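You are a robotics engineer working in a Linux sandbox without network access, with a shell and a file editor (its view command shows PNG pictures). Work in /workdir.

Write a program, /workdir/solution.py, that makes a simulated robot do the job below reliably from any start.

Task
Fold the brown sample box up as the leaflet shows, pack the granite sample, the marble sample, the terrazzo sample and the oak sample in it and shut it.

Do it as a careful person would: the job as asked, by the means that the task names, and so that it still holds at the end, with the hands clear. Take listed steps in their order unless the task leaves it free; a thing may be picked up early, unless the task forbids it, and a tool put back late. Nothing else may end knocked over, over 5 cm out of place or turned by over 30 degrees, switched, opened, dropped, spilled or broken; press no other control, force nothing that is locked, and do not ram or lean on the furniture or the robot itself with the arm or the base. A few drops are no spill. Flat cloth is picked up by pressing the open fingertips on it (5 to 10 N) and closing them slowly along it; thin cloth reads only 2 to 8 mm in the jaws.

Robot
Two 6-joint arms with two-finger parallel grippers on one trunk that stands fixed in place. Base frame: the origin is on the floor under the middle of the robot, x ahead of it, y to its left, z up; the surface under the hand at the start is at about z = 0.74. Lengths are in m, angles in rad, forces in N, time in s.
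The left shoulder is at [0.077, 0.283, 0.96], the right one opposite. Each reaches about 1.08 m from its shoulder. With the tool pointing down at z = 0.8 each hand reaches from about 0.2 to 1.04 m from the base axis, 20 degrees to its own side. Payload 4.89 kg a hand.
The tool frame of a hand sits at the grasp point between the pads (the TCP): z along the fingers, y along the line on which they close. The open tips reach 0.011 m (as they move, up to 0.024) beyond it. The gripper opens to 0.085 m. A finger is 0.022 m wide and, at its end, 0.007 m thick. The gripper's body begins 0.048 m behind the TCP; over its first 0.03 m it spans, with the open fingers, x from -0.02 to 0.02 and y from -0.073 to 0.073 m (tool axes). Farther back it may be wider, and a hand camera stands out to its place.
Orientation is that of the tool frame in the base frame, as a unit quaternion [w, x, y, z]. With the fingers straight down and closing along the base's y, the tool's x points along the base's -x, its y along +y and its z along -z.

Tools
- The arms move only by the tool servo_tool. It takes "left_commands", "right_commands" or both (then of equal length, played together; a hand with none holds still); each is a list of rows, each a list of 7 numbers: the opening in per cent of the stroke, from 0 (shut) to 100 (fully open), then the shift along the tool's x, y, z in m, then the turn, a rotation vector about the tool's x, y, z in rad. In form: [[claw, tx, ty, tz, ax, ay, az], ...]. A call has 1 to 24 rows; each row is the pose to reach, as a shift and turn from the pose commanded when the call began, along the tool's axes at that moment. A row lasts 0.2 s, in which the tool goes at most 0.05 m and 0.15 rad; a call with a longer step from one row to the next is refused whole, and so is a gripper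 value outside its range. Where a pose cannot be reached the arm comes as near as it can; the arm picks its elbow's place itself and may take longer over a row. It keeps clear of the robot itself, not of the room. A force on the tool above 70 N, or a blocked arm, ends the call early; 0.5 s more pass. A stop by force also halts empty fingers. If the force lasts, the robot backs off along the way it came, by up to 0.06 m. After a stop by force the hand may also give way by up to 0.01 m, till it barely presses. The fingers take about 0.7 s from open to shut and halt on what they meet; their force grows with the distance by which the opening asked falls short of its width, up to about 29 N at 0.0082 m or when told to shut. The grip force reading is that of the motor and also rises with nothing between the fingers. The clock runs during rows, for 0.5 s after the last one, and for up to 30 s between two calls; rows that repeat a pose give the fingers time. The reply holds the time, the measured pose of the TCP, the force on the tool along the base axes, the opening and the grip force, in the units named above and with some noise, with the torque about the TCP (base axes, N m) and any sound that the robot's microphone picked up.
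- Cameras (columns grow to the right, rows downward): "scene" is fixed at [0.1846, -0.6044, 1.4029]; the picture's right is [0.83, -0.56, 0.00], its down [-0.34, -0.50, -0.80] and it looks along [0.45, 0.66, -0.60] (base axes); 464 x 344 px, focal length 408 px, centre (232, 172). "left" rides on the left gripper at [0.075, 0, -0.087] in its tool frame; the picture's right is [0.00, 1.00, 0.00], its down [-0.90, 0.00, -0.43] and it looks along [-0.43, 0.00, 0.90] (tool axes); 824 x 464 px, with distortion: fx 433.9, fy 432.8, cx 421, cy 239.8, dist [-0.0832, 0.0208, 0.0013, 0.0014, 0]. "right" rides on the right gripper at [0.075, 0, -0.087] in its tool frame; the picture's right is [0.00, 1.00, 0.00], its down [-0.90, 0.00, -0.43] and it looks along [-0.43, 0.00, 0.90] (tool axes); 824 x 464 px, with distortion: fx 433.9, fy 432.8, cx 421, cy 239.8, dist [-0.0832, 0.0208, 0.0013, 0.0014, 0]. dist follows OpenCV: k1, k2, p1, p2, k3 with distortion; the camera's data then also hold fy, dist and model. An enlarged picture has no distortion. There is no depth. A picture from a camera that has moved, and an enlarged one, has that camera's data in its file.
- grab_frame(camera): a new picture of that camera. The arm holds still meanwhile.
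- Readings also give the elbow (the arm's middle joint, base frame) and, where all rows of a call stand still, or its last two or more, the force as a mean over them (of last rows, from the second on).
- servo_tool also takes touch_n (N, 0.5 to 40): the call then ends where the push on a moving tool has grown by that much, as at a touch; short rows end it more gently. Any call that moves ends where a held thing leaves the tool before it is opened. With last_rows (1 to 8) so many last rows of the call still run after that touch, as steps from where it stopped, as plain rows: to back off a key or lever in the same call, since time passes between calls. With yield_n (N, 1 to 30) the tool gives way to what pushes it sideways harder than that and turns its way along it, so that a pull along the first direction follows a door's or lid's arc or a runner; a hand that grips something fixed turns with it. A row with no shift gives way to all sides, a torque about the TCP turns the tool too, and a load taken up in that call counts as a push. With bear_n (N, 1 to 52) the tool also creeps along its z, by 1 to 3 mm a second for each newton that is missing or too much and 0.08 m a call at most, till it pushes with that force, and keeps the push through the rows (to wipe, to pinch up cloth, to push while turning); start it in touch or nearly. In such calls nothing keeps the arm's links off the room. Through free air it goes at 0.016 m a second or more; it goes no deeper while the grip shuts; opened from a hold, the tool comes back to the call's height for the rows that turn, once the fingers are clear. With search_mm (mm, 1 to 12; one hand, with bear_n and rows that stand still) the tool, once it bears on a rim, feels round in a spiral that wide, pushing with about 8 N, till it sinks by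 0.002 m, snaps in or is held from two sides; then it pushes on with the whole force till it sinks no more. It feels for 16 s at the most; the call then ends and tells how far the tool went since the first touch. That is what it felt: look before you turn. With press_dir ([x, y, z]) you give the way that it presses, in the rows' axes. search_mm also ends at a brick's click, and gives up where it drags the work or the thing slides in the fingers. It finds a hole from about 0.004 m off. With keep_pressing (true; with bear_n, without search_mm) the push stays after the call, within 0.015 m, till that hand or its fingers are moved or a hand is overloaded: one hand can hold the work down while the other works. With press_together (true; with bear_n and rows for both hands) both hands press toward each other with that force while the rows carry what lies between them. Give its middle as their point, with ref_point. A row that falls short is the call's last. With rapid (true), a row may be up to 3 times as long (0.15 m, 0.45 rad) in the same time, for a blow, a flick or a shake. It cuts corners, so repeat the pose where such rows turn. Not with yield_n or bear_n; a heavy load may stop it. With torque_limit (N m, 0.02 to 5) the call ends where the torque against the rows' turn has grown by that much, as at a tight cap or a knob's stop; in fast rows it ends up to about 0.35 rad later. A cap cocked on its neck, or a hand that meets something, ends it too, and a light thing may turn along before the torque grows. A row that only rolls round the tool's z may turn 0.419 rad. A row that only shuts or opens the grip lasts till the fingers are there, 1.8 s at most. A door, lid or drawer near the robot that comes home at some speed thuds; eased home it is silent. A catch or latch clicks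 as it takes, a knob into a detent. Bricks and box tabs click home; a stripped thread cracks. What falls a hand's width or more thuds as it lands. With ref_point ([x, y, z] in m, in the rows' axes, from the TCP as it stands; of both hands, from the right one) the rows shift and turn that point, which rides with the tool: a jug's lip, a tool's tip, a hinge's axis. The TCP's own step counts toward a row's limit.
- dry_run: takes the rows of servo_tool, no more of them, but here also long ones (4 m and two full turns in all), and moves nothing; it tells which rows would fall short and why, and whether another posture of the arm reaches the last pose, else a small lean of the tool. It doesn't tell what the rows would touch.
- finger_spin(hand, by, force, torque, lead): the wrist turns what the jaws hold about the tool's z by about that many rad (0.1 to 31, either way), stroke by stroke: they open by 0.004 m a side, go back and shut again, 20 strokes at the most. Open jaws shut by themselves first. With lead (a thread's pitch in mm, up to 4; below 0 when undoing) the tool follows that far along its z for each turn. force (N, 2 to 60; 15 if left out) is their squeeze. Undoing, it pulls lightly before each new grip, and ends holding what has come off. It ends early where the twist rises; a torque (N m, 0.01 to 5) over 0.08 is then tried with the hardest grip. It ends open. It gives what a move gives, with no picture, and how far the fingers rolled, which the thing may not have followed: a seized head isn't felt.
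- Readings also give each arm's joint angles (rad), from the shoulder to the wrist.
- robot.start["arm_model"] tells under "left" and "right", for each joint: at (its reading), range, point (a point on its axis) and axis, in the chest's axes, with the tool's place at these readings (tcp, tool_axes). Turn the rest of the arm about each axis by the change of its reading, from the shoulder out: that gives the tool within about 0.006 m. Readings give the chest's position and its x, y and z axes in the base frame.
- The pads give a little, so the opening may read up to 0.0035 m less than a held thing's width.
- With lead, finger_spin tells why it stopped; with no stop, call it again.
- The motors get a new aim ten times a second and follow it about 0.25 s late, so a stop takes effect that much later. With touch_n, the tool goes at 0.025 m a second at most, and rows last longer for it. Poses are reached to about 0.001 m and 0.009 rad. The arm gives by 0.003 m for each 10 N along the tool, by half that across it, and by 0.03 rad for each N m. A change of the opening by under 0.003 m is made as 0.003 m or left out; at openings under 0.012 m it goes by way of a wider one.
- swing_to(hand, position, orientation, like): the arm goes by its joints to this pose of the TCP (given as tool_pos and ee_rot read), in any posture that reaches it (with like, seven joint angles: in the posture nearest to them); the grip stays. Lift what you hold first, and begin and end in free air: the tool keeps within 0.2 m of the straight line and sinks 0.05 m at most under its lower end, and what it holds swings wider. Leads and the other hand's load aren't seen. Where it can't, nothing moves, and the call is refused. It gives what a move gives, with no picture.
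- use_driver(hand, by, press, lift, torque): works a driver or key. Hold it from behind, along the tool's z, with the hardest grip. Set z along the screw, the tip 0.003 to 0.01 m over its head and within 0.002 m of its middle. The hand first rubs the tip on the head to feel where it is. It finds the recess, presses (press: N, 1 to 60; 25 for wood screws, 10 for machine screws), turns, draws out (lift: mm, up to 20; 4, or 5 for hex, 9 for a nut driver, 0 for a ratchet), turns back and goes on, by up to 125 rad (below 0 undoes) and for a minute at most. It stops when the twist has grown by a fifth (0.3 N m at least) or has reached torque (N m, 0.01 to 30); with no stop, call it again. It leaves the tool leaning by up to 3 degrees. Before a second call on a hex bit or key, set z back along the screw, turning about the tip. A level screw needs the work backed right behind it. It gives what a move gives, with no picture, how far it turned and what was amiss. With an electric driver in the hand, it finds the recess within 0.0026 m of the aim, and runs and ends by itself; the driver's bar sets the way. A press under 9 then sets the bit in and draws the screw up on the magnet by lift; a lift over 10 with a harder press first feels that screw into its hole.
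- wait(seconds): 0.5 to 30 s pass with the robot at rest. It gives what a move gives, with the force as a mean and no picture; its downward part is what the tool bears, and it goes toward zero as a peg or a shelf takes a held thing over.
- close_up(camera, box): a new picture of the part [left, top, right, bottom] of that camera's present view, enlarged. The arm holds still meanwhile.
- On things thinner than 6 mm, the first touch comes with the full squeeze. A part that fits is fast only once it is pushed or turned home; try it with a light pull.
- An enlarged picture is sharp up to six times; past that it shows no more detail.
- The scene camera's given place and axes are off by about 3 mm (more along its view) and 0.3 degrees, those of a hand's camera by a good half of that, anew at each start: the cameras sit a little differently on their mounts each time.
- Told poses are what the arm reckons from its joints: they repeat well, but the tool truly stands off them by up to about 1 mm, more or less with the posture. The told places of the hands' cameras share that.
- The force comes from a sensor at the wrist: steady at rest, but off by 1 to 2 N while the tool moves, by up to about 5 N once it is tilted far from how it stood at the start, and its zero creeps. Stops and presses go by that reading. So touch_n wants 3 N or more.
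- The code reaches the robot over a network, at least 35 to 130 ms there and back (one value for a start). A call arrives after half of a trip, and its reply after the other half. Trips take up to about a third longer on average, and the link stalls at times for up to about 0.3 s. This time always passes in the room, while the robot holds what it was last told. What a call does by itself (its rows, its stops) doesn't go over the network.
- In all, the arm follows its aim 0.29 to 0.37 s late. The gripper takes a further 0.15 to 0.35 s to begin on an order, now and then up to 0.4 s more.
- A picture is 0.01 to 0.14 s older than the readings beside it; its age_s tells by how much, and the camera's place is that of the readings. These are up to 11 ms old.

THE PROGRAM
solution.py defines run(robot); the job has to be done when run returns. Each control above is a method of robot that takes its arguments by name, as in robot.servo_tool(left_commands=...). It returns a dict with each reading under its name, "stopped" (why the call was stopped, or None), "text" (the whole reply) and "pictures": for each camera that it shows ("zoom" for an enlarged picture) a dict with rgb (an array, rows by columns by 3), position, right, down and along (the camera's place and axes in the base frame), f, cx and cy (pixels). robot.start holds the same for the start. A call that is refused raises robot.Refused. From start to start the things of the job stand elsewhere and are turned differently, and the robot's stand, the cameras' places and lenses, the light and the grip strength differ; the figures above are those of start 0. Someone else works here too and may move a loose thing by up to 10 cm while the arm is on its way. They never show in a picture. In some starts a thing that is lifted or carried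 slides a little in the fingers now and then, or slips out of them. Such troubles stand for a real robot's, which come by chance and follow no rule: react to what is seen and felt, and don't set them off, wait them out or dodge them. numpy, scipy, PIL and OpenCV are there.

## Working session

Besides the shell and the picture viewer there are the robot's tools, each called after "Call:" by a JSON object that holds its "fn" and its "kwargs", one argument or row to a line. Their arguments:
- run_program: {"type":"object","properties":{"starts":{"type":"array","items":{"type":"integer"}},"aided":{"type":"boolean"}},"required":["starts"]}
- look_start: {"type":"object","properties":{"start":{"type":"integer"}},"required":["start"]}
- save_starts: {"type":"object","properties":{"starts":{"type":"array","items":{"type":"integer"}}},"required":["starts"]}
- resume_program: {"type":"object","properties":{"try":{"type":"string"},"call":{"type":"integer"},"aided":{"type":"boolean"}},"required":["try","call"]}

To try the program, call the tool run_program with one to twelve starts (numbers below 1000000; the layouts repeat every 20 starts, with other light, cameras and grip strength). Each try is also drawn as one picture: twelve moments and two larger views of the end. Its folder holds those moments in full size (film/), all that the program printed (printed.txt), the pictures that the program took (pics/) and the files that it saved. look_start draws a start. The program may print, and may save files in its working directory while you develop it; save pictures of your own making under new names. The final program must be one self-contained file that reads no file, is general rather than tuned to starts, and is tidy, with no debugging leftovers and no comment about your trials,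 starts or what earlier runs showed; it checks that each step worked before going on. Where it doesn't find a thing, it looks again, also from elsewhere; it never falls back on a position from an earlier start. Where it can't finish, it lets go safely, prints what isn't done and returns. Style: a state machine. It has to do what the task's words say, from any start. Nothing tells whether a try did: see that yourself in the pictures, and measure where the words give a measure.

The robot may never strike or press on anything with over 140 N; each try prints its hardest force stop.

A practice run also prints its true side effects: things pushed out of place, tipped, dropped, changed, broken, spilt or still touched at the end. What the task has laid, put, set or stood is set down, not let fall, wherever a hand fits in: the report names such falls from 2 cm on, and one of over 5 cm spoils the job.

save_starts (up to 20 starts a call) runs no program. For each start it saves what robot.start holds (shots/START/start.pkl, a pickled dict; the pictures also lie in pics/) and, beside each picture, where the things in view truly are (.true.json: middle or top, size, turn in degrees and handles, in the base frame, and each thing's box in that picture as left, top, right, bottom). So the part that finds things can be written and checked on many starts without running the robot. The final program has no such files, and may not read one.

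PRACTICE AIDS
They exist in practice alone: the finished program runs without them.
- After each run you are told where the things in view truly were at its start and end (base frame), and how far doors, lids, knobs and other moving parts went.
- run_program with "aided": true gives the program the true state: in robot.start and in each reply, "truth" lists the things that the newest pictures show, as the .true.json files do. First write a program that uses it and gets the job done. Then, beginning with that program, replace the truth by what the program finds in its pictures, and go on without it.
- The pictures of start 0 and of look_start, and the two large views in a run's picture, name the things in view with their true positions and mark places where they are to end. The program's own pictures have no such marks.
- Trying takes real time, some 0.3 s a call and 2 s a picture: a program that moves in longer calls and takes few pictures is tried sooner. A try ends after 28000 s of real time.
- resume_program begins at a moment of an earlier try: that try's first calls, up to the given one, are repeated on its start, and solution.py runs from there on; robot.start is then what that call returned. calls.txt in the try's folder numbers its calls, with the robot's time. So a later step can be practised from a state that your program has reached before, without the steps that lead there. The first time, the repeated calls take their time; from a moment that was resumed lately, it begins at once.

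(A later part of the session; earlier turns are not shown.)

```bash
cd /workdir && cat src/d_job.py
```

```text
# ------------------------------------------------------------------ the job

SIDES = [("side", FAR), ("side", NEAR)]
EARS = [("front ear", NEAR), ("front ear", FAR), ("back ear", FAR), ("back ear", NEAR)]
WINGS = [("wing", FAR), ("wing", NEAR)]
ROLL = ["front", "top", "inner"]
COVER = ["back", "lid"]
# Where the samples go, the way that the jaws close there and the width that they take. The middle
# comes first, since the fingers need the room beside it.
SLOTS = [(vec(0, 36, 0), U, 48), (vec(0, -33, 0), U, 48), (vec(53.5, 1.5, 0), V, 60), (vec(-53.5, 1.5, 0), V, 60)]
CREEP = 6  # seconds for which a fold is held, so that the card springs back less


def best(options, margin_of, enough=6):
    """The first option that leaves enough room, else the one that leaves most; and that room."""
    top = None, -np.inf
    for option in options:
        room = margin_of(option)
        if room > top[1]:
            top = option, room
        if room >= enough:
            break
    return top


class Job:
    """The state machine. Each state looks whether its step is done; if so it names the next
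    state, if not it does the step and names itself."""

    def __init__(self, robot):
        self.rig = Rig(robot)
        self.sight = Sight(self.rig)
        self.locked = False

    def run(self):
        state, visits = self.survey, Counter()
        while state:
            visits[state] += 1
            if visits[state] > 12:
                print(f"not done: {state.__name__}")
                return
            try:
                state = state()
            except Snag as snag:
                print(f"{state.__name__}: {snag}")
                self.back_off()

    # ---- what all states share

    @property
    def box(self):
        return self.sight.box

    @property
    def folds(self):
        return self.sight.folds

    @property
    def front(self):
        return self.rig.right if self.box.sense > 0 else self.rig.left

    @property
    def rear(self):
        return self.other(self.front)

    def other(self, hand):
        return self.rig.left if hand is self.rig.right else self.rig.right

    def own(self, hand):
        """The direction, in the box's frame, of a hand's own side."""
        return -V if hand is self.front else V

    def nudge(self, hand, shift, gap=None):
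        return hand.shifted(self.box.axes @ shift, gap)

    def over_the_top(self, hand, goal):
        """A way to a pose that crosses above the box."""
        level = box_points(self.box, self.folds, 200)[:, 2].max() + 55
        level = max(level, TABLE + 130, min(hand.aim.point[2], goal.point[2]))
        return [p._replace(point=vec(*p.point[:2], max(level, p.point[2]))) for p in (hand.aim, goal)] + [goal]

    def travel(self, goals):
        self.rig.move({hand: self.over_the_top(hand, goal) for hand, goal in goals.items()})

    def lookout(self, hand):
        return self.box.pose(vec(-70, 0, 290) + 140 * self.own(hand), gap=0)

    def look(self, panels=(), hands=None):
        """Measure the box's place and these folds with the cameras of the free hands."""
        hands = hands or self.rig.hands
        self.travel({hand: self.lookout(hand) for hand in hands})
        self.sight.follow([self.sight.take(hand) for hand in hands], panels)

    def back_off(self):
        """Let go of everything and draw both hands back along their fingers."""
        for hand in self.rig.hands:
            hand.take_aim()
            if hand.gap > 2:
                hand.set_gap(min(85, hand.gap + 35))
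            if self.box.where(hand.aim)[2] < 220:
                hand.move(hand.shifted(-60 * hand.aim.axes[:, 2]), step=12)

    def pin_pose(self, hand, spot, height):
        axes = leaning(self.own(hand), 30, self.own(hand))
        return self.box.pose(spot + Z * height, axes, tip_edge(axes, -Z), 0)

    def pin(self, hand, spot, newtons=42):
        """Press the box's floor on the table with one hand and look at it with the other."""
        helper = self.other(hand)
        self.travel({hand: self.pin_pose(hand, spot, 70), helper: self.lookout(helper)})
        hand.approach(self.pin_pose(hand, spot, CARD + 7))
        hand.move(self.pin_pose(hand, spot, CARD - 0.3 * newtons), step=5, dwell=1)
        if not hand.bear(-Z, newtons):
            raise Snag("nothing to press on")
        self.look(hands=[helper])
        if np.linalg.norm(self.box.where(hand.pose, tip_edge(self.box.axes.T @ hand.aim.axes, -Z))[:2] - spot[:2]) > 25:
            raise Snag("the box has been moved")

    def unpin(self, hand):
        hand.ease_off()
        hand.move(self.nudge(hand, Z * 6), step=5)

    def pinch_pose(self, hand, s, reach, lean, height=0, gap=None):
        axes = leaning(self.own(hand), lean, self.own(hand))
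        return self.box.pose(vec(s * SIDE_U, 0, 28 + height) + reach * self.own(hand), axes, gap=gap)

    def pinch(self, hand, s, reach, lean):
        """Take a side wall between the fingers, which stands it upright, and look with the other hand."""
        helper = self.other(hand)
        out = self.box.axes @ U * s * 30 * cos(self.folds["side", s])
        above, low = (self.pinch_pose(hand, s, reach, lean, height, 44) for height in (50, 0))
        self.travel({hand: above._replace(point=above.point + out), helper: self.lookout(helper)})
        hand.approach(low._replace(point=low.point + out))
        hand.move(low, low._replace(gap=0), step=5, dwell=3)
        if not 1.5 < hand.gap < 5:
            raise Snag("the side wall is not between the fingers")

    def unpinch(self, hand):
        hand.ease_off()
        hand.set_gap(44)
        hand.move(self.nudge(hand, Z * 50))

    # ---- finding the things

    def survey(self):
        """Find the blank, the samples and what stands behind them, and true the cameras on the blank."""
        views = []
        for x, z in ((420, 1090), (640, 1060)):
            self.rig.move({hand: [Pose(vec(x, y, z), DOWN, 85)] for hand, y in zip(self.rig.hands, (240, -240))})
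            views += [self.sight.take(hand) for hand in self.rig.hands]
        if not self.sight.find_blank(views):
            raise Snag("the blank is not in sight")
        close = []
        for hand in self.rig.hands:
            helper = self.other(hand)
            self.rig.move({helper: [self.box.pose(vec(-60, 0, 290) + 300 * self.own(helper))]})
            for angle in (70, 0, -70):
                camera = self.box.axes.T @ -swing(U, V if hand is self.rig.right else -V, angle)
                hand.move(self.box.pose(vec(-20, 20, 250), pointing(-Z, camera)))
                close.append(self.sight.take(hand))
        self.sight.calibrate(close)
        self.sight.map_table(views + close)
        return self.raise_sides

    # ---- leaflet step 2: the sides

    def pry_pose(self, outward, point):
        """An upright finger whose tip touches that point from outside."""
        axes = leaning(outward, 2.3, -U if abs(outward @ U) > 0.5 else outward)
        return self.box.pose(point, axes, tip_edge(axes, -outward), 0)

    def bite(self, hand, edge, outward):
        """Put a fingertip on the table beside a panel's edge and press it against that edge."""
        self.travel({hand: self.pry_pose(outward, edge + 6 * outward + Z * 60)})
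        hand.approach(self.pry_pose(outward, edge + 6 * outward + Z * 6))
        hand.move(self.pry_pose(outward, edge + 5 * outward - Z * 1.7), step=3, dwell=1)
        hand.bear(-Z, 4.5, 1.3)
        hand.move(self.nudge(hand, -12 * outward), step=3, dwell=1)
        if not hand.bear(self.box.axes @ -outward, 18, 1.6):
            raise Snag("the finger found no edge")

    def pry(self, hand, outward, length, top):
        """Lift the bitten edge along its arc by friction; slowly at first, while the crease is stiff."""
        done = 0

        def rise(angle):
            return (length - 6.5) * swing(outward, Z, angle) + Z * (0.4 * min(angle, 4) + 3 * sin(angle))

        for angles in (np.arange(2, 21, 2), np.arange(23, top + 1, 3)):
            hand.move(*[self.nudge(hand, rise(angle) - rise(done)) for angle in angles], step=5)
            done = angles[-1]
            if done < 30 and hand.force @ self.box.axes @ swing(outward, Z, done) < 6:
                raise Snag("the edge slipped off the finger")

    def side_room(self, s, hand, reach):
        spot = vec(s * SIDE_U, 0, MID) + reach * self.own(hand)
        way = [self.pry_pose(s * U, spot + s * U * (WALL + 6) + Z * z) for z in (60, 0)]
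        way.append(self.pry_pose(s * U, on_panel(spot, s * U, Z, 136, 37)))
        holder = self.other(hand)
        starts = {hand: way[:1], holder: [self.pin_pose(holder, 25 * self.own(holder), 0)]}
        return self.rig.margin({hand: way}, self.sight.obstacles(), starts=starts)

    def raise_sides(self):
        self.look(SIDES)
        todo = [side for side in SIDES if self.folds[side] < 68]
        if not todo:
            return self.fold_ears
        s = todo[0][1]
        options = [(hand, reach) for reach in (30, 5, 55, 70) for hand in (self.front, self.rear)]
        (hand, reach), room = best(options, lambda option: self.side_room(s, *option), enough=4)
        if room < 2:
            return self.make_room
        holder = self.other(hand)
        self.pin(holder, 25 * self.own(holder))
        hinge, outward = vec(s * SIDE_U, 0, MID) + reach * self.own(hand), s * U
        angle = self.folds["side", s]

        def arc(t):
            return self.pry_pose(outward, on_panel(hinge, outward, Z, t, np.interp(t, [56, 90], [43, 37])))

        if angle < 10:
            self.bite(hand, hinge + WALL * outward - Z * MID, outward)
            self.pry(hand, outward, WALL, 56)
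            angle = 60
        else:
            start = on_panel(hinge, outward, Z, angle, 40) + outward * 18
            self.travel({hand: self.pry_pose(outward, start + Z * 60)})
            hand.approach(self.pry_pose(outward, start))
        hand.move(*map(arc, np.linspace(angle, 136, 14)), step=7)
        self.rig.wait(CREEP)
        hand.move(self.nudge(hand, 20 * outward + Z * 15), self.nudge(hand, 40 * outward + Z * 50), step=10)
        self.folds["side", s] = 78
        self.unpin(holder)
        return self.raise_sides

    def make_room(self):
        """Slide the blank away from what keeps the fingers from its edges."""
        clear = self.sight.obstacles()
        flat = box_points(self.box, self.folds, 15)
        shifts = [r * swing(U, V, a) for r in (20, 35) for a in range(0, 360, 30)]
        shift = max(shifts, key=lambda s: clear.query(flat + self.box.axes @ s)[0].min() - 0.2 * np.linalg.norm(s))
        hand = self.front
        self.pin(hand, 60 * V, newtons=12)
        hand.move(self.nudge(hand, shift * 1.1), step=5, dwell=1)
        self.unpin(hand)
        self.sight.shift_box(shift)
        return self.raise_sides

    # ---- leaflet step 3: the ears

    def fold_ears(self):
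        self.look(SIDES + EARS)
        todo = [ear for ear in EARS if self.folds[ear] < 75]
        if not todo:
            return self.raise_front
        for ear in todo:
            self.fold_ear(*ear)
        return self.fold_ears

    def fold_ear(self, kind, s):
        hand = self.front if kind == "front ear" else self.rear
        holder, outward = self.other(hand), self.own(hand)
        self.pinch(holder, s, 30, 30)
        rest, self.folds["side", s] = self.folds["side", s], 90
        self.look(hands=[hand])
        hinge = vec(s * SIDE_U, 0, 30) + EAR_V * outward

        def arc(t, height=0):
            normal = -swing(-s * U, -outward, t)
            girth = max(np.abs(normal) @ vec(11, 7, 0), np.abs(normal) @ vec(7.5, 18, 0))
            return self.box.pose(on_panel(hinge, outward, -s * U, t, 34) + girth * normal + Z * height, gap=0)

        self.travel({hand: arc(-15, 45)})
        hand.approach(arc(-15))
        hand.move(*map(arc, np.linspace(-15, 155, 15)), step=12)
        self.rig.wait(CREEP)
        hand.move(*map(arc, np.linspace(155, 70, 7)), arc(70, 50), step=15)
        self.unpinch(holder)
        self.folds.update({(kind, s): 88, ("side", s): rest})

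    # ---- leaflet steps 4 and 5: the front wall

    def front_edge(self, u):
        return vec(u, -193 if 26 < abs(u) < 78 else -190, 0)

    def front_room(self, u):
        way = [self.pry_pose(-V, self.front_edge(u) - 6 * V + Z * z) for z in (60, 0)]
        starts = {self.front: way[:1], self.rear: [self.pin_pose(self.rear, vec(0.5 * u, 45, 0), 0)]}
        return self.rig.margin({self.front: way}, self.sight.obstacles(), starts=starts)

    def raise_front(self):
        self.look(ROLL)
        if self.folds["front"] > 30:
            return self.roll_front
        u, room = best((0, 15, -15, 52, -52), self.front_room, enough=4)
        if room < 2:
            return self.make_room
        hand = self.front
        self.pin(self.rear, vec(0.5 * u, 45, 0))

        def push(lean, point):
            axes = leaning(-V, lean, -V)
            return self.box.pose(point, axes, tip() - 11 * U, 0)

        def under(wall, bend):
            knee = vec(u, -WALL_V, MID) + 52 * swing(-V, Z, wall)
            return on_panel(knee, -V, Z, wall + bend, 38)

        if self.folds["inner"] + self.folds["top"] < 14:
            self.bite(hand, self.front_edge(u), -V)
            self.pry(hand, -V, -139 - self.front_edge(u)[1], 59)
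            radial = swing(-V, Z, 59)
            hand.move(self.nudge(hand, 10 * radial), self.nudge(hand, 10 * radial - 30 * V), step=10)
        else:
            self.travel({hand: push(30, vec(u, -200, 70))})
        hand.move(push(30, vec(u, -200, 45)), push(30, vec(u, -198, 12)), step=15)
        hand.move(push(30, vec(u, -175, 13)), step=6)
        path = ((5, 28), (15, 33), (30, 33), (45, 33), (60, 31), (75, 30), (90, 30))
        hand.move(*[push(30 * max(0, 1 - wall / 70), under(wall, bend)) for wall, bend in path], step=8)
        self.rig.wait(CREEP / 2)
        hand.move(push(0, under(75, 30)), push(0, under(60, 30)), push(0, under(60, 30) - 45 * V + Z * 10), step=15)
        self.folds.update(front=44, top=4, inner=21)
        self.unpin(self.rear)
        return self.raise_front

    def roll_front(self):
        """Roll the inner wall over between the open fingers, squeeze it flat and push its tabs home."""
        self.look(ROLL)
        if self.locked:
            return self.raise_lid
        hand, u = self.front, 0
        self.pin(self.rear, vec(0, 45, 0))

        def finger(which, v, z, lean, gap):
            """The pose that puts the tip of the inner (1) or outer (-1) finger at a point."""
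            axes = leaning(-V, lean, -U)
            return self.box.pose(vec(u, v, z), axes, tip(gap) + V * which * gap / 2, gap)

        self.travel({hand: finger(1, -180, 90, 25, 32)})
        hand.move(finger(1, -165, 62, 25, 32), dwell=2)
        hand.tare()
        hand.move(*[finger(1, v, z, 25, 32) for v, z in ((-135, 74), (-103, 82), (-85, 84))], step=10)
        hand.move(*[finger(1, v, z, 25, 32) for v, z in ((-74, 81), (-66, 75), (-64, 67), (-64, 53))], step=5)
        for v, z, lean, gap in ((-93, 40, 12, 32), (-91, 36, 0, 32), (-90.5, 29, 0, 29), (-89.5, 22, 0, 24),
                                (-88.5, 17, 0, 17), (-88.3, 17, 0, 10)):
            self.insist(hand, finger(-1, v, z, lean, gap))
        self.insist(hand, finger(0, -83.1, 17, 0, 0))
        for _ in range(7):
            hand.move(self.nudge(hand, -Z * 3), step=3, dwell=1)
            self.locked = "click" in self.rig.readings["text"]
            if self.locked or hand.force[2] > 55:
                break
        hand.ease_off()
        hand.set_gap(50)
        hand.move(self.nudge(hand, Z * 60), step=15)
        self.unpin(self.rear)
        self.folds.update(front=90, top=88, inner=92, **{})
        self.folds.update({side: 89 for side in SIDES})
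        return self.roll_front

    def insist(self, hand, pose):
        """Reach a pose although the springy card between the fingers gives way."""
        for _ in range(4):
            try:
                return hand.move(pose, step=4, dwell=2)
            except Lost:
                pass

    # ---- leaflet steps 6 and 7: the lid

    def under_lid(self, back, lid, reach=185):
        axes = leaning(V, np.interp(back + lid, [20, 138], [30, 10]), V)
        hinge, along, inward = lid_axes(back, lid)
        return self.box.pose(hinge + reach * along - MID * inward, axes, tip() - 11 * U, 0)

    def hold_tray(self, way):
        """Hold the tray by the side wall that leaves the rear hand most room for its way."""
        def room(option):
            grip = self.pinch_pose(self.front, option[0], 45, option[1], gap=3)
            starts = {self.front: [grip], self.rear: way[:1]}
            return self.rig.margin({self.front: [grip], self.rear: way}, self.sight.obstacles(), starts=starts)

        (s, lean), _ = best(product((NEAR, FAR), (40, 30)), room, enough=12)
        self.pinch(self.front, s, 45, lean)

    def raise_lid(self):
        self.look(COVER)
        if self.folds["back"] > 28:
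            return self.fold_wings
        hand, holder = self.rear, self.front
        path = ((15, 12), (30, 12), (45, 12), (60, 11), (75, 10), (90, 10), (90, 22), (90, 35), (90, 48))
        self.hold_tray([self.under_lid(*p) for p in path])
        self.look(hands=[hand])
        level, pivot = holder.aim, self.box.to_base(vec(0, -WALL_V - MID, 0))

        def tipped(angle):
            axes = turn(np.cross(self.box.axes @ V, Z) * angle)
            return Pose(pivot + axes @ (level.point - pivot), axes @ level.axes, None)

        beyond = self.under_lid(0, 0, 222)
        self.travel({hand: beyond._replace(point=beyond.point + Z * 100)})
        holder.move(tipped(5), tipped(10), step=10, twist=2)
        hand.approach(beyond._replace(point=beyond.point + Z * 42))
        hand.move(self.under_lid(10, 0, 188), step=15)
        holder.move(tipped(5), tipped(0), step=10, twist=2)
        holder.bear(-Z, 18, 4)
        hand.move(*[self.under_lid(*p) for p in path], step=20)
        self.rig.wait(CREEP)
        hand.move(*[self.under_lid(*p) for p in ((88, 35), (75, 28), (60, 24), (45, 20), (36, 18))], step=25)
        hand.move(self.nudge(hand, Z * 90))
        self.folds.update(back=43, lid=23)
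        self.unpinch(holder)
        return self.raise_lid

    def wing_pose(self, s, camera, angle, height=0, gap=None):
        """The fingers reach down along the lid and hold a wing that is folded by that angle."""
        hinge, along, inward = lid_axes(self.folds["back"], self.folds["lid"])
        wing = swing(s * U, inward, angle)
        point = hinge + s * WING_U * U + (108 + height) * along + 29 * wing
        return self.box.pose(point, pointing(-swing(along, wing, 10), camera * wing), gap=gap)

    def wing_way(self, s, camera):
        return [self.wing_pose(s, camera, *p) for p in ((60, 140, 60), (0, 140), (0, 0), (54, 0, 3), (108, 0))]

    def flap_pose(self, back, lid, angle, height=0, gap=None):
        hinge, along, inward = lid_axes(back, lid)
        flap = swing(along, inward, angle)
        return self.box.pose(hinge + LID * along + (12 + height) * flap, pointing(-flap, -U), gap=gap)

    def grip_card(self, hand):
        hand.set_gap(0)
        if not 1.5 < hand.gap < 5:
            raise Snag("the card is not between the fingers")

    def fold_wings(self):
        self.look(COVER + WINGS)
        todo = [s for kind, s in WINGS if self.folds[kind, s] < 50]
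        if not todo:
            return self.fold_flap
        hand = self.rear
        self.hold_tray(self.wing_way(todo[0], -todo[0]))
        for s in todo:
            self.look(COVER, [hand])
            camera, _ = best((-s, s), lambda c: self.rig.margin({hand: self.wing_way(s, c)}, self.sight.obstacles()))
            start = self.folds["wing", s]
            self.travel({hand: self.wing_pose(s, camera, 60, 140, 60)})
            hand.move(self.wing_pose(s, camera, start, 140), self.wing_pose(s, camera, start, 60))
            hand.approach(self.wing_pose(s, camera, start))
            self.grip_card(hand)
            hand.move(*[self.wing_pose(s, camera, t) for t in np.linspace(start, 108, 10)], twist=6)
            self.rig.wait(CREEP)
            hand.move(*[self.wing_pose(s, camera, t) for t in (90, 75, 63)])
            hand.set_gap(24)
            hand.move(self.wing_pose(s, camera, 63, 140))
            self.folds["wing", s] = 62
        self.unpinch(self.front)
        return self.fold_wings

    def fold_flap(self):
        self.look(COVER + ["flap"])
        if self.folds["flap"] > 48:
            return self.pack
        hand = self.rear
        # The lid is leant back meanwhile, so that the wrist need not swing far over the tray.
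        path = ((40, 22, 25), (38, 19, 50), (37, 17, 75), (35, 16, 90), (35, 16, 108))
        self.hold_tray([self.flap_pose(*p, gap=3) for p in path])
        self.look(COVER, [hand])
        back, lid, start = (self.folds[name] for name in COVER + ["flap"])
        self.travel({hand: self.flap_pose(back, lid, start, 70, 60)})
        hand.approach(self.flap_pose(back, lid, start))
        self.grip_card(hand)
        hand.move(*[self.flap_pose(*p) for p in path if p[2] > start], step=15, twist=6)
        self.rig.wait(CREEP)
        hand.move(self.flap_pose(35, 16, 85), self.flap_pose(back, lid, 63), step=20)
        hand.set_gap(30)
        hand.move(self.flap_pose(back, lid, 63, 60))
        self.folds["flap"] = 61
        self.look(hands=[hand])
        self.unpinch(self.front)
        return self.fold_flap
```

```bash
cd /workdir && cat src/e_job.py; cat dev/mock2.py
```

```text
    # ---- packing

    def grasp_pose(self, sample, width, flip, height=0, gap=None):
        across = U if width == SAMPLE[0] else V
        return sample.pose(Z * (3 + height), pointing(-Z, flip * np.cross(across, Z)), tip(width), gap)

    def slot_pose(self, slot, flip, height=0, gap=None):
        point, across, width = slot
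        return self.box.pose(point + Z * (3 + CARD + height), pointing(-Z, flip * np.cross(across, Z)), tip(width), gap)

    def carry_way(self, grasp, drop, height, detour):
        """From a grasp up to that height, by the detour's points and round with the wrist, to above the slot."""
        spots = [grasp.point] + [self.box.to_base(point) for point in detour] + [drop.point]
        shares = [0] + [0.5] * len(detour) + [1]
        return [Pose(vec(*spot[:2], grasp.point[2] + height), between(grasp, drop, share).axes, grasp.gap)
                for spot, share in zip(spots, shares)]

    def plan_carry(self, name, slot):
        """The lowest way on which a hand can take a sample to a slot: (cost, hand, grasp flip, slot flip, way)."""
        sample, width = self.sight.samples[name], slot[2]
        obstacles = self.sight.obstacles(but=name, with_box=True)
        corners = np.array(list(product((-15, 0, 15), (-1, 0, 1), (tip(width)[2] - 7,), (13,))), float)
        load = corners * vec(1.2, width / 2 - 12, 1, 1)
        place = self.box.from_base(sample.origin)
        detours = [[]] + [[vec(u, place[1], 0), vec(u, 40, 0)] for u in (175, 205, -190) if place[1] > 60]
        plans = []
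        for hand in sorted(self.rig.hands, key=lambda h: -self.own(h) @ place):
            park = {self.other(hand): [self.parking(self.other(hand))]}

            def room(way, load=None):
                return self.rig.margin({hand: way}, obstacles, load, {hand: way[:1], **park})

            grasps = [f for f in (1, -1) if room([self.grasp_pose(sample, width, f, h, width + 18) for h in (90, 0)]) > 2]
            drops = [f for f in (1, -1) if room([self.slot_pose(slot, f, h, width + 8) for h in (90, 8)]) > 0]
            for height, detour, take, put in product((70, 105, 150, 200, 250), detours, grasps, drops):
                grasp, drop = self.grasp_pose(sample, width, take, gap=width), self.slot_pose(slot, put)
                way = self.carry_way(grasp, drop, height, detour)
                twist = np.linalg.norm(turn_between(grasp.axes, drop.axes))
                if twist < 150 and room(way + [self.slot_pose(slot, put, 60)], load) > 6:
                    return height, hand, take, put, detour
        return None

    def parking(self, hand):
        return self.box.pose(vec(-60, 0, 290) + 300 * self.own(hand), gap=0)

    def pack(self):
        self.look(COVER)
        outside = self.sight.loose_samples()
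        if not outside:
            return self.tuck_wings
        slot = SLOTS[len(SLOTS) - len(outside)]
        plans = {name: self.plan_carry(name, slot) for name in outside}
        plans = {name: plan for name, plan in plans.items() if plan}
        if not plans:
            raise Snag("no sample can be taken to the box")
        name = min(plans, key=lambda n: plans[n][0])
        height, hand, take, put, detour = plans[name]
        width = slot[2]
        self.travel({hand: self.grasp_pose(self.sight.samples[name], width, take, 90, 85),
                     self.other(hand): self.parking(self.other(hand))})
        sample = self.sight.refind(name, self.sight.take(hand))
        hand.move(self.grasp_pose(sample, width, take, 30, width + 18))
        hand.approach(self.grasp_pose(sample, width, take))
        hand.set_gap(0)
        if abs(hand.gap - width) > 4:
            raise Snag(f"the {name} is not between the fingers")
        hand.move(*self.carry_way(hand.aim, self.slot_pose(slot, put), height, detour), self.slot_pose(slot, put, 60), step=30)
        hand.move(self.slot_pose(slot, put, 30), step=15)
        hand.tare()
        hand.move(self.slot_pose(slot, put, -4), step=4, touch=4)
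        hand.set_gap(width + 8)
        hand.move(self.nudge(hand, Z * 70), step=25)
        self.sight.packed(name)
        return self.pack

    # ---- leaflet step 8: shutting

    def wing_push(self, hand, s, lean, back, lid, out=0, height=0):
        """A finger's corner on the outer face of a wing, out mm from where it holds it tucked in."""
        toward = swing(Z, -V, 35) if hand is self.front and s == FAR else Z
        axes = pointing(-swing(toward, s * U, lean), -U)
        hinge, along, inward = lid_axes(back, lid)
        point = hinge + 120 * along + 23 * inward + s * U * (83.5 + out) + Z * height
        return self.box.pose(point, axes, tip() + vec(11 * s, 7, 0), 0)

    def tuck_wings(self):
        """Push both wings in and carry the lid over by them, till the side walls hold them."""
        self.look(COVER)
        back, lid = self.folds["back"], self.folds["lid"]
        if back + lid > 130:
            return self.tuck_flap
        path = [(back, lid)] + [p for p in ((55, 27), (68, 31), (80, 36), (89, 42), (92, 49), (92, 58)) if p[0] > back + 5]

        def ways(option, stations):
            far, lean = option
            near = self.other(far)
            return {far: [self.wing_push(far, FAR, lean, *p) for p in stations],
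                    near: [self.wing_push(near, NEAR, 20, *p) for p in stations]}

        def room(option):
            plan = ways(option, [(back, lid, 35, 90), (back, lid, 35)] + path + [(*path[-1], 25, 60)])
            return self.rig.margin(plan, self.sight.obstacles(), starts={hand: way[:1] for hand, way in plan.items()})

        options = [(self.front, 10), (self.rear, 15), (self.front, 6), (self.rear, 10), (self.front, 3), (self.rear, 6)]
        option, _ = best(options, room, enough=8)
        self.travel({hand: way[0] for hand, way in ways(option, [(back, lid, 35, 90)]).items()})
        self.rig.move(ways(option, [(back, lid, 35)]), step=20, dwell=1)
        for hand in self.rig.hands:
            hand.tare()
        self.rig.move(ways(option, path[:1]), step=5, dwell=1)
        self.rig.move(ways(option, path[1:]), step=8, dwell=1)
        self.rig.move(ways(option, [(*path[-1], 15), (*path[-1], 25, 60)]), step=10)
        self.folds.update(back=86, lid=58)
        self.folds.update({wing: 88 for wing in WINGS})
        return self.tuck_wings

    def tuck_flap(self):
        """Lower the lid, back the box with one hand and guide the flap in behind the front wall with the other."""
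        self.look(COVER + ["flap"])
        back, lid, flap = (self.folds[name] for name in COVER + ["flap"])
        if flap > 80 and lid > 74:
            return self.press_lid
        hand, backer, edge = self.front, self.rear, tip() - 11 * U

        def on_lid(back, lid, height=0):
            hinge, along, inward = lid_axes(back, lid)
            return self.box.pose(hinge + 45 * along - (MID + height) * inward, leaning(V, 15, V), edge, 0)

        def behind(v, z):
            return self.box.pose(vec(0, v, z), leaning(V, 15, V), edge, 0)

        def on_flap(lid, angle, height=0):
            hinge, along, inward = lid_axes(90, lid)
            point = on_panel(hinge + LID * along, along, inward, angle, 22) - height * swing(inward, -along, angle)
            return self.box.pose(point, leaning(-V, 40, -V), edge, 0)

        self.travel({backer: on_lid(back, lid, 50), hand: on_flap(68, flap, 110)})
        backer.approach(on_lid(back, lid, 10))
        backer.move(on_lid(max(back, 89), min(lid, 58)), on_lid(89, 65), on_lid(89, 73), step=5, dwell=1)
        backer.move(on_lid(89, 73, 15), behind(108, 80), step=15)
        backer.approach(behind(104, 38))
        backer.move(behind(WALL_V + MID, 38), step=4)
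        hand.move(on_flap(68, flap, 35))
        hand.approach(on_flap(68, flap, 12))
        path = [(68, flap)] + [(68, angle, -2) for angle in (75, 90, 104) if angle > flap] + [(73, 104, -2), (78, 103, -2)]
        hand.move(*[on_flap(*p) for p in path], step=4, dwell=1)
        hand.move(self.nudge(hand, -20 * V), self.nudge(hand, -40 * V + Z * 60), step=10)
        backer.move(self.nudge(backer, 15 * V), self.nudge(backer, 20 * V + Z * 60), step=15)
        self.folds.update(back=90, lid=78, flap=96)
        return self.tuck_flap

    def press_lid(self):
        """Press the lid down till it is flush with the rim."""
        self.look(["lid"])
        if self.folds["lid"] > 88:
            return None
        hand, spot = self.front, vec(0, -55, 0)
        self.travel({hand: self.pin_pose(hand, spot, 110)})
        hand.tare()
        if hand.move(self.pin_pose(hand, spot, RIM - 1.5), step=4, dwell=1, touch=12):
            raise Snag("the lid does not go down")
        self.rig.wait(CREEP)
        hand.move(self.nudge(hand, Z * 20), step=10)
        self.folds.update(back=89, lid=91, flap=89)
        return self.press_lid


def run(robot):
    Job(robot).run()
"""run the whole Job against an ideal robot for many layouts; report clearances by state"""
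import sys,os,builtins,inspect,time; sys.path.insert(0,'/workdir/dev'); os.chdir('/tmp')
import kin,pickle
from multiprocessing import Pool
exec(''.join(open('/workdir/src/'+f).read() for f in('a_base.py','c_robot.py','d_job.py','e_job.py','z_aid.py')))
OUT=[]
def print(*a): OUT.append(' '.join(map(str,a)))
STATES=[n for n in dir(Job) if n.startswith(('survey','raise_','make_','fold_ears','fold_wings','fold_flap','roll_','pack','tuck_','press_'))]
class M(kin.Mock):
    def __init__(s,n):
        s.job=None; super().__init__(n); st=pickle.load(open('/workdir/shots/%d/start.pkl'%n,'rb')); s.start.update({k:st[k] for k in('arm_model','chest position')})
    def reply(s):
        r=super().reply(); r['text']='click'
        for h,a in s.arm.items(): r[h+'_joint angles']=np.insert(a.q,2,0)
        return r
    def servo_tool(s,**kw):
        fs=[x.function for x in inspect.stack(0)]; s.tag=[f for f in fs if f in STATES][0]; s.free='travel' in fs
        for h in s.arm:
            r=np.array(kw.get(h+'_commands',[[0]*7]))
            assert len(r)<=24
            q=Rotation.from_rotvec(np.vstack([[0,0,0],r[:,4:]])); assert (q[:-1].inv()*q[1:]).magnitude().max()<=.15 and np.linalg.norm(np.diff(np.vstack([[0,0,0],r[:,1:4]]),axis=0),axis=1).max()<=.05
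        if s.free: s.tree=cKDTree(box_points(s.job.box,s.job.folds)/1000); s.moving=[h for h in s.arm if h+'_commands' in kw]
        return super().servo_tool(**kw)
    def check(s):
        super().check()
        if s.free:
            for h in s.moving:
                S,n=s.arm[h].spheres(s.gap[h]); d=s.tree.query(S[:,:3])[0]-S[:,3]
                if s.arm[h].last[0][2]>.74+.12: s.rec('box',d.min()*1000,h[0]+n[d.argmin()])
kin.LIM.update(box=8,samp=4,leaf=6,arms=15,lim=4)
Hand.bear=lambda s,*a,**k: True
Hand.force=property(lambda s: (s.rig.job.box.axes@vec(20*np.sign(s.rig.job.box.where(s.aim)[0]),-20,20)))
Hand.gap=property(lambda s: s.rig.robot.gap[s.name] or (3 if inspect.stack(0)[1].function in('pinch','grip_card') else (inspect.stack(0)[1].frame.f_locals.get('width',0) if inspect.stack(0)[1].function=='pack' else 0)))
def upd(s,panels):
    if s.box is None: s.box=true_place(s.seen)
    if not s.samples and not s.inside:
        for n in('granite','marble','terrazzo','oak'):
            t=s.seen[n+' sample']; s.samples[n]=Place(t['centre'][0]*1000,t['centre'][1]*1000,t['yaw'])
TrueSight.update=upd
_p=TrueSight.packed
def packed(s,name): _p(s,name); del s.spy.r.T[name+' sample']
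TrueSight.packed=packed
_best=best
def best(options,f,enough=6):
    o=_best(options,f,enough); fn=inspect.stack(0)[1].function
    sh=lambda x: [sh(y) for y in x] if isinstance(x,tuple) else getattr(x,'name',x)
    if VERB or o[1]<enough: print(fn,sh(o[0]),round(o[1]))
    return o
_pc=Job.plan_carry
def pc(s,name,slot):
    t=time.time(); o=_pc(s,name,slot)
    if VERB or o is None: print('carry',name,slot[0][:2],o and (o[0],o[1].name,o[2],o[3],[d[0] for d in o[4][:1]]),'%.1fs'%(time.time()-t))
    return o
Job.plan_carry=pc
VERB='-v' in sys.argv
def one(n):
    OUT.clear(); m=M(n); spy=Spy(m); job=Job(spy); m.job=job; job.rig.job=job
    try: job.run()
    except Exception as e:
        import traceback; print(traceback.format_exc()[-400:])
    m.arm=m.job=m.tree=m.start=None; m.out=list(OUT); return m
if __name__=='__main__':
    ns=[int(a) for a in sys.argv[1:] if a.isdigit()] or range(20)
    with Pool(2) as p: ms=p.map(one,ns,1)
    kin.report(ms); builtins.print('t',ms[0].t)
    for m in ms:
        if m.out: builtins.print(m.n,'; '.join(dict.fromkeys(m.out))[:1500])
```

```bash
cd /workdir && cat dev/kin.py; cat dev/ortho.py; cat lg
```

```text
"""offline arm model: IK, joint limits, clearances (arm-arm, table, leaflet, samples)"""
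import numpy as np, pickle, json, glob
from scipy.spatial.transform import Rotation as Rot
from scipy.spatial.distance import cdist
J=[0,1,3,4,5,6]
def rod(a,t):
    K=np.array([[0,-a[2],a[1]],[a[2],0,-a[0]],[-a[1],a[0],0]]); return np.eye(3)+np.sin(t)*K+(1-np.cos(t))*K@K
def seg(a,b,r,n): return [(*(a+(b-a)*t),r) for t in np.linspace(0,1,n)]
def hand_spheres(gap):
    g=gap/2; tz=np.interp(gap,[0,20,43,60,75,85],[24,24,22,19,15,11.5]); o=[]; n=[]
    for s in(1,-1):
        for x in(-7.5,7.5):
            for d in(3.5,12,22,32): o.append((x,s*(g+3.5),tz-d,3.5)); n.append('pad')
        for x in(-7,7):
            for d,y in((13,6),(25,11),(37,17),(48,23)): o.append((x,s*(g+y),tz-d,7.5)); n.append('fol')
        for x in(-10,10):
            for t in(.33,.66,1): o.append((x,s*((g+22)*(1-t)+(52+g*.27)*t),(tz-48)*(1-t)-66*t,10)); n.append('knu')
    for x,y,z,r in((0,0,-68,20),(0,22,-70,20),(0,-22,-70,20),(0,0,-92,39),(0,0,-120,39)): o.append((x,y,z,r)); n.append('base')
    for y in(-12,12):
        o.append((82,y,-97,20)); n.append('cam'); o.append((55,y,-110,12)); n.append('cam'); o.append((-38,y,-95,14)); n.append('box')
    return np.array(o,float)/1000,n
class Arm:
    def __init__(s,m):
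        s.at=np.array(m['at'])[J]; s.rng=np.array(m['range'])[J]; s.p=np.array(m['point'])[J]+[0,0,.96]
        s.a=np.array(m['axis'],float)[J]; s.a/=np.linalg.norm(s.a,axis=1)[:,None]
        s.tcp=np.array(m['tcp'])+[0,0,.96]; s.R=Rot.from_matrix(np.array(m['tool_axes']).T).as_matrix(); s.q=s.at.copy()
        p,a=s.p,s.a; inw=(p[4]-p[3]); inw/=np.linalg.norm(inw); tz=s.R[:,2]; w3=s.tcp-tz*.242; fw=(w3-p[4])/np.linalg.norm(w3-p[4])
        el=p[2]+inw*.131
        s.links=[(1,seg(p[1],el,.06,8),'upper'),(2,seg(p[2],p[3],.045,9)+seg(p[2],el,.058,3)+seg(p[3]-inw*.02,p[3]+inw*.05,.042,3),'fore'),
                 (3,seg(p[4]-fw*.025,p[4]+fw*.05,.042,4)+seg(p[4],p[4]-inw*.06,.04,2),'w2'),(4,seg(w3-tz*.025,w3+tz*.09,.042,6),'w3')]
    def fk(s,q):
        R=np.eye(3); t=np.zeros(3); T=[]; ax=[]; pt=[]
        for i in range(6):
            ax.append(R@s.a[i]); pt.append(R@s.p[i]+t)
            r=rod(s.a[i],q[i]-s.at[i]); t=t+R@(s.p[i]-r@s.p[i]); R=R@r; T.append((R,t))
        return R@s.tcp+t,R@s.R,T,np.array(ax),np.array(pt)
    def ik(s,p,R):
        for it in range(25):
            P,Q,T,ax,pt=s.fk(s.q); D=R@Q.T; e=np.r_[p-P,.3*Rot.from_matrix(D).as_rotvec()]
            if np.abs(e).max()<3e-4: break
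            Jm=np.r_[np.cross(ax,P-pt).T,.3*ax.T]
            s.q=np.clip(s.q+np.clip(np.linalg.solve(Jm.T@Jm+1e-5*np.eye(6),Jm.T@e),-.3,.3),s.rng[:,0],s.rng[:,1])
        s.last=(P,Q,T); s.sv=np.linalg.svd(np.r_[np.cross(ax,P-pt).T,.3*ax.T])[1][-1]; return np.abs(e).max()*1000
    def spheres(s,gap):
        P,Q,T=s.last; o=[]; n=[]
        for i,sp,name in s.links:
            sp=np.array(sp); o.append(np.c_[sp[:,:3]@T[i][0].T+T[i][1],sp[:,3]]); n+=[name]*len(sp)
        h,hn=hand_spheres(gap); o.append(np.c_[h[:,:3]@Q.T+P,h[:,3]])
        return np.vstack(o),n+hn
def truth(n):
    T={}
    for f in sorted(glob.glob('/workdir/shots/%d/pics/*.true.json'%n)):
        d=json.load(open(f))
        for t in (d if isinstance(d,list) else d['things']): T[t['name']]=t
    return T
def boxdist(S,t):
    th=np.radians(t.get('yaw',0)); R=rod([0,0,1],th); d=np.abs((S[:,:3]-t['centre'])@R)-np.array(t['size'])/2
    return np.linalg.norm(np.maximum(d,0),axis=1)+np.minimum(d.max(1),0)-S[:,3]
LEAF={0:(.268,.812,-.168,.828),1:(.14,.748,-.26,.852),2:(.12,.92,-.308,.968),3:(.22,.84,-.24,.852),4:(.2,.72,-.252,.78),5:(.268,.972,-.16,.94),6:(.28,.892,-.14,.828),7:(.12,.892,-.32,.9),8:(.24,.78,-.172,.84),9:(.28,.772,-.148,.772),10:(.42,.744,-.04,.672),11:(.188,.896,-.248,.904),12:(.24,.924,-.2,.916),13:(.08,.712,-.34,.736),14:(.08,.892,-.332,.856),15:(.32,.856,-.12,.936),16:(.18,.784,-.24,.744),17:(.06,.868,-.372,.948),18:(.3,.884,-.14,.884),19:(.22,.816,-.188,.764)}
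def leafdist(S,n):
    y0,x0,y1,x1=LEAF[n]; a=np.array([x0,y0,.74]); b=np.array([x1,y1,.74]); L=np.linalg.norm(b-a); e=(b-a)/L
    f=np.cross([0,0,1],e); f*=np.sign(f[0]); up=f*.55+np.array([0,0,.835]); d=S[:,:3]-a
    return np.linalg.norm(d-np.clip(d@e,0,L)[:,None]*e-np.clip(d@up,0,.317)[:,None]*up,axis=1)-S[:,3]
class Mock:
    Refused=RuntimeError
    def __init__(s,n):
        st=pickle.load(open('/workdir/shots/%d/start.pkl'%n,'rb')); s.n=n; s.T=truth(n); s.tag=''; s.worst={}; s.t=0
        s.arm={h:Arm(st['arm_model'][h]) for h in('left','right')}; s.gap={h:85 for h in s.arm}
        s.cmd={h:(a.tcp.copy(),a.R.copy()) for h,a in s.arm.items()}
        for h,a in s.arm.items(): a.ik(*s.cmd[h])
        s.start=s.reply()
    def reply(s):
        r={'stopped':None,'text':'','t':s.t,'truth':list(s.T.values()),'pictures':{'scene':None,'left':None,'right':None}}
        for h,(p,R) in s.cmd.items():
            q=Rot.from_matrix(R).as_quat(); r.update({h+'_tool_pos':p,h+'_ee_rot':q[[3,0,1,2]],h+'_contact_force':np.zeros(3),h+'_finger_gap':s.gap[h]/1000})
        return r
    def rec(s,kind,val,what):
        k=(s.tag,kind)
        if k not in s.worst or val<s.worst[k][0]: s.worst[k]=(val,what)
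    def servo_tool(s,**kw):
        rows={h:kw[h+'_commands'] for h in s.arm if h+'_commands' in kw}; c0=dict(s.cmd)
        for i in range(len(next(iter(rows.values())))):
            s.t+=.2; moved=False
            for h,r in rows.items():
                r=r[i]; p0,R0=c0[h]; new=(p0+R0@r[1:4],R0@Rot.from_rotvec(r[4:7]).as_matrix()); s.gap[h]=r[0]*.85
                moved|=np.abs(new[0]-s.cmd[h][0]).max()>1e-5 or np.abs(new[1]-s.cmd[h][1]).max()>1e-4
                s.cmd[h]=new; a=s.arm[h]; e=a.ik(*new); m=np.minimum(a.q-a.rng[:,0],a.rng[:,1]-a.q)
                s.rec('lim',np.degrees(m.min()) if e<1 else -e,h[0]+'q%d'%(m.argmin()+1)); s.rec('sv',a.sv*1000,h[0])
            if moved: s.check()
        s.t+=.6; return s.reply()
    def check(s):
        (L,ln),(R,rn)=[s.arm[h].spheres(s.gap[h]) for h in('left','right')]
        D=cdist(L[:,:3],R[:,:3])-L[:,3:]-R[:,3]; i,j=np.unravel_index(D.argmin(),D.shape); s.rec('arms',D[i,j]*1000,'l'+ln[i]+'-r'+rn[j])
        for S,n,h in((L,ln,'l'),(R,rn,'r')):
            z=S[:,2]-S[:,3]-.74+np.array([x in('pad','fol') for x in n]); s.rec('table',z.min()*1000,h+n[z.argmin()])
            d=leafdist(S,s.n); s.rec('leaf',d.min()*1000,h+n[d.argmin()])
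            for name,t in s.T.items():
                if name.endswith('sample'):
                    if 'size' not in t or len(t['size'])<3: continue
                    d=boxdist(S,t); s.rec('leaf' if 'leaflet' in name else 'samp',d.min()*1000,h+n[d.argmin()]+'-'+name[:4])
    def wait(s,seconds): s.t+=seconds; return s.reply()
    def grab_frame(s,camera): return s.reply()
LIM={'lim':8,'sv':35,'arms':25,'table':15,'leaf':25,'samp':12}
def report(ms,lim=LIM):
    keys=list(dict.fromkeys(k for m in ms for k in m.worst))
    for k in keys:
        v=sorted((m.worst[k][0],m.n,m.worst[k][1]) for m in ms if k in m.worst)
        bad=[x for x in v if x[0]<lim[k[1]]]
        if bad: print('%-10s %-5s'%k,' '.join('%d:%.0f(%s)'%(n,x,w) for x,n,w in bad[:5]),'+%d'%(len(bad)-5) if len(bad)>5 else '')
import cv2,numpy as np,glob,json
def project(c,P):
    d=P-np.array(c['position'])
    z=d@np.array(c['along']); x=d@np.array(c['right'])/z; y=d@np.array(c['down'])/z
    if c.get('dist') is not None:
        k1,k2,p1,p2,k3=c['dist']; r=x*x+y*y; g=1+k1*r+k2*r*r+k3*r**3
        x,y=x*g+2*p1*x*y+p2*(r+2*x*x), y*g+p1*(r+2*y*y)+2*p2*x*y
    return c['f']*x+c['cx'], c.get('fy',c['f'])*y+c['cy']
if __name__=='__main__':
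    th=np.radians(18.3); C=np.array([0.498,0.097]); s=0.0003
    u,v=np.meshgrid(np.arange(-0.15,0.15,s),np.arange(-0.21,0.37,s),indexing='ij')
    P=np.stack([C[0]+u*np.cos(th)-v*np.sin(th),C[1]+u*np.sin(th)+v*np.cos(th),0*u+0.7428],-1)
    acc=np.zeros(u.shape+(3,));w=np.zeros(u.shape)
    for f in sorted(glob.glob('runs/003_start9/pics/0[12]*zoom.png')):
        c=json.load(open(f[:-3]+'json')); im=cv2.imread(f)
        x,y=project(c,P); ok=(x>0)&(y>0)&(x<im.shape[1]-1)&(y<im.shape[0]-1)
        acc+=cv2.remap(im,x.astype('f'),y.astype('f'),1)*ok[...,None]; w+=ok
    o=(acc/np.maximum(w,1)[...,None]).astype('u1')
    cv2.imwrite('/tmp/ortho_raw.png',o)
    for a in range(-140,150,20):
        r=int(round((a/1000+0.15)/s)); cv2.line(o,(0,r),(12,r),(255,255,255)); cv2.putText(o,str(a),(14,r+4),0,0.45,(255,255,255))
    for a in range(-200,370,20):
        r=int(round((a/1000+0.21)/s)); cv2.line(o,(r,0),(r,12),(255,255,255)); cv2.putText(o,str(a),(r-14,26),0,0.45,(255,255,255))
    cv2.imwrite('/tmp/ortho.png',o)
#!/bin/bash
d=$(ls -d /workdir/runs/* | grep "${1:-.}" | tail -1); echo $d
sed -E 's/(Rs|Ls|Rfe|Lfe|Rbe|Lbe|F|T|I)=(8[6-9]|9[0-3]) //g' $d/log.txt; tail -1 $d/calls.txt
```

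```bash
cd /workdir && sed -i 's/s.rig.robot.gap\[s.name\]/s.rig.robot.r.gap[s.name]/' dev/mock2.py && export OMP_NUM_THREADS=1 OPENBLAS_NUM_THREADS=1 && time python3 dev/mock2.py 16 0 -v
```

```text
pack       samp  16:1(rpad-terr) 0:1(rpad-terr) 
t 603.8000000000046
16 raise_sides ['right', 30] 14; raise_front 0 35; hold_tray [-1, 40] 20; fold_wings -1 50; fold_wings 1 13; carry granite [ 0. 36.] (70, 'left', 1, 1, [np.float64(205.0)]) 0.3s; carry marble [ 0. 36.] (70, 'left', 1, 1, [np.float64(205.0)]) 0.4s; carry terrazzo [ 0. 36.] (70, 'right', 1, 1, []) 0.1s; carry oak [ 0. 36.] (70, 'right', 1, 1, []) 0.1s; carry marble [  0. -33.] (70, 'left', 1, 1, [np.float64(205.0)]) 0.5s; carry terrazzo [  0. -33.] (70, 'right', 1, 1, []) 0.1s; carry oak [  0. -33.] (70, 'right', 1, 1, []) 0.1s; carry terrazzo [53.5  1.5] (70, 'right', -1, -1, []) 0.1s; carry oak [53.5  1.5] (70, 'right', 1, -1, []) 0.1s; carry oak [-53.5   1.5] (70, 'right', 1, -1, []) 0.1s; tuck_wings ['right', 10] 23
0 raise_sides ['right', 30] 14; raise_front 0 40; hold_tray [-1, 40] 19; hold_tray [-1, 40] 26; fold_wings -1 37; fold_wings 1 2; carry granite [ 0. 36.] (70, 'left', 1, -1, [np.float64(205.0)]) 0.6s; carry marble [ 0. 36.] (70, 'left', -1, 1, [np.float64(175.0)]) 0.4s; carry terrazzo [ 0. 36.] (70, 'right', 1, 1, []) 0.1s; carry oak [ 0. 36.] (70, 'right', 1, 1, []) 0.1s; carry marble [  0. -33.] (70, 'left', 1, 1, []) 0.1s; carry terrazzo [  0. -33.] (70, 'right', 1, 1, []) 0.1s; carry oak [  0. -33.] (70, 'right', 1, 1, []) 0.1s; carry terrazzo [53.5  1.5] (70, 'right', 1, -1, []) 0.1s; carry oak [53.5  1.5] (70, 'right', 1, -1, []) 0.1s; carry oak [-53.5   1.5] (70, 'right', 1, -1, []) 0.1s; tuck_wings ['right', 10] 10
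real	0m10.869s
user	0m20.503s
sys	0m0.224s
```

```bash
cd /workdir && export OMP_NUM_THREADS=1 OPENBLAS_NUM_THREADS=1 && time python3 dev/mock2.py
```

```text
raise_sides lim   12:-16(rq3) 
raise_sides sv    12:4(r) 
raise_sides leaf  10:4(lpad) 
pack       lim   7:-783(rq6) 
pack       sv    2:30(r) 
pack       samp  10:1(rpad-oak ) 4:1(rpad-terr) 8:1(rpad-terr) 3:1(rpad-terr) 11:1(rpad-terr) +15
tuck_wings sv    15:30(r) 
t 605.2000000000048
0 fold_wings 1 2
4 hold_tray [-1, 40] 11
6 hold_tray [-1, 40] 10
8 hold_tray [-1, 40] 9
9 hold_tray [-1, 40] 8; fold_wings 1 -3
12 hold_tray [-1, 40] 8
17 hold_tray [-1, 40] 12
real	1m48.230s
user	3m27.166s
sys	0m0.660s
```

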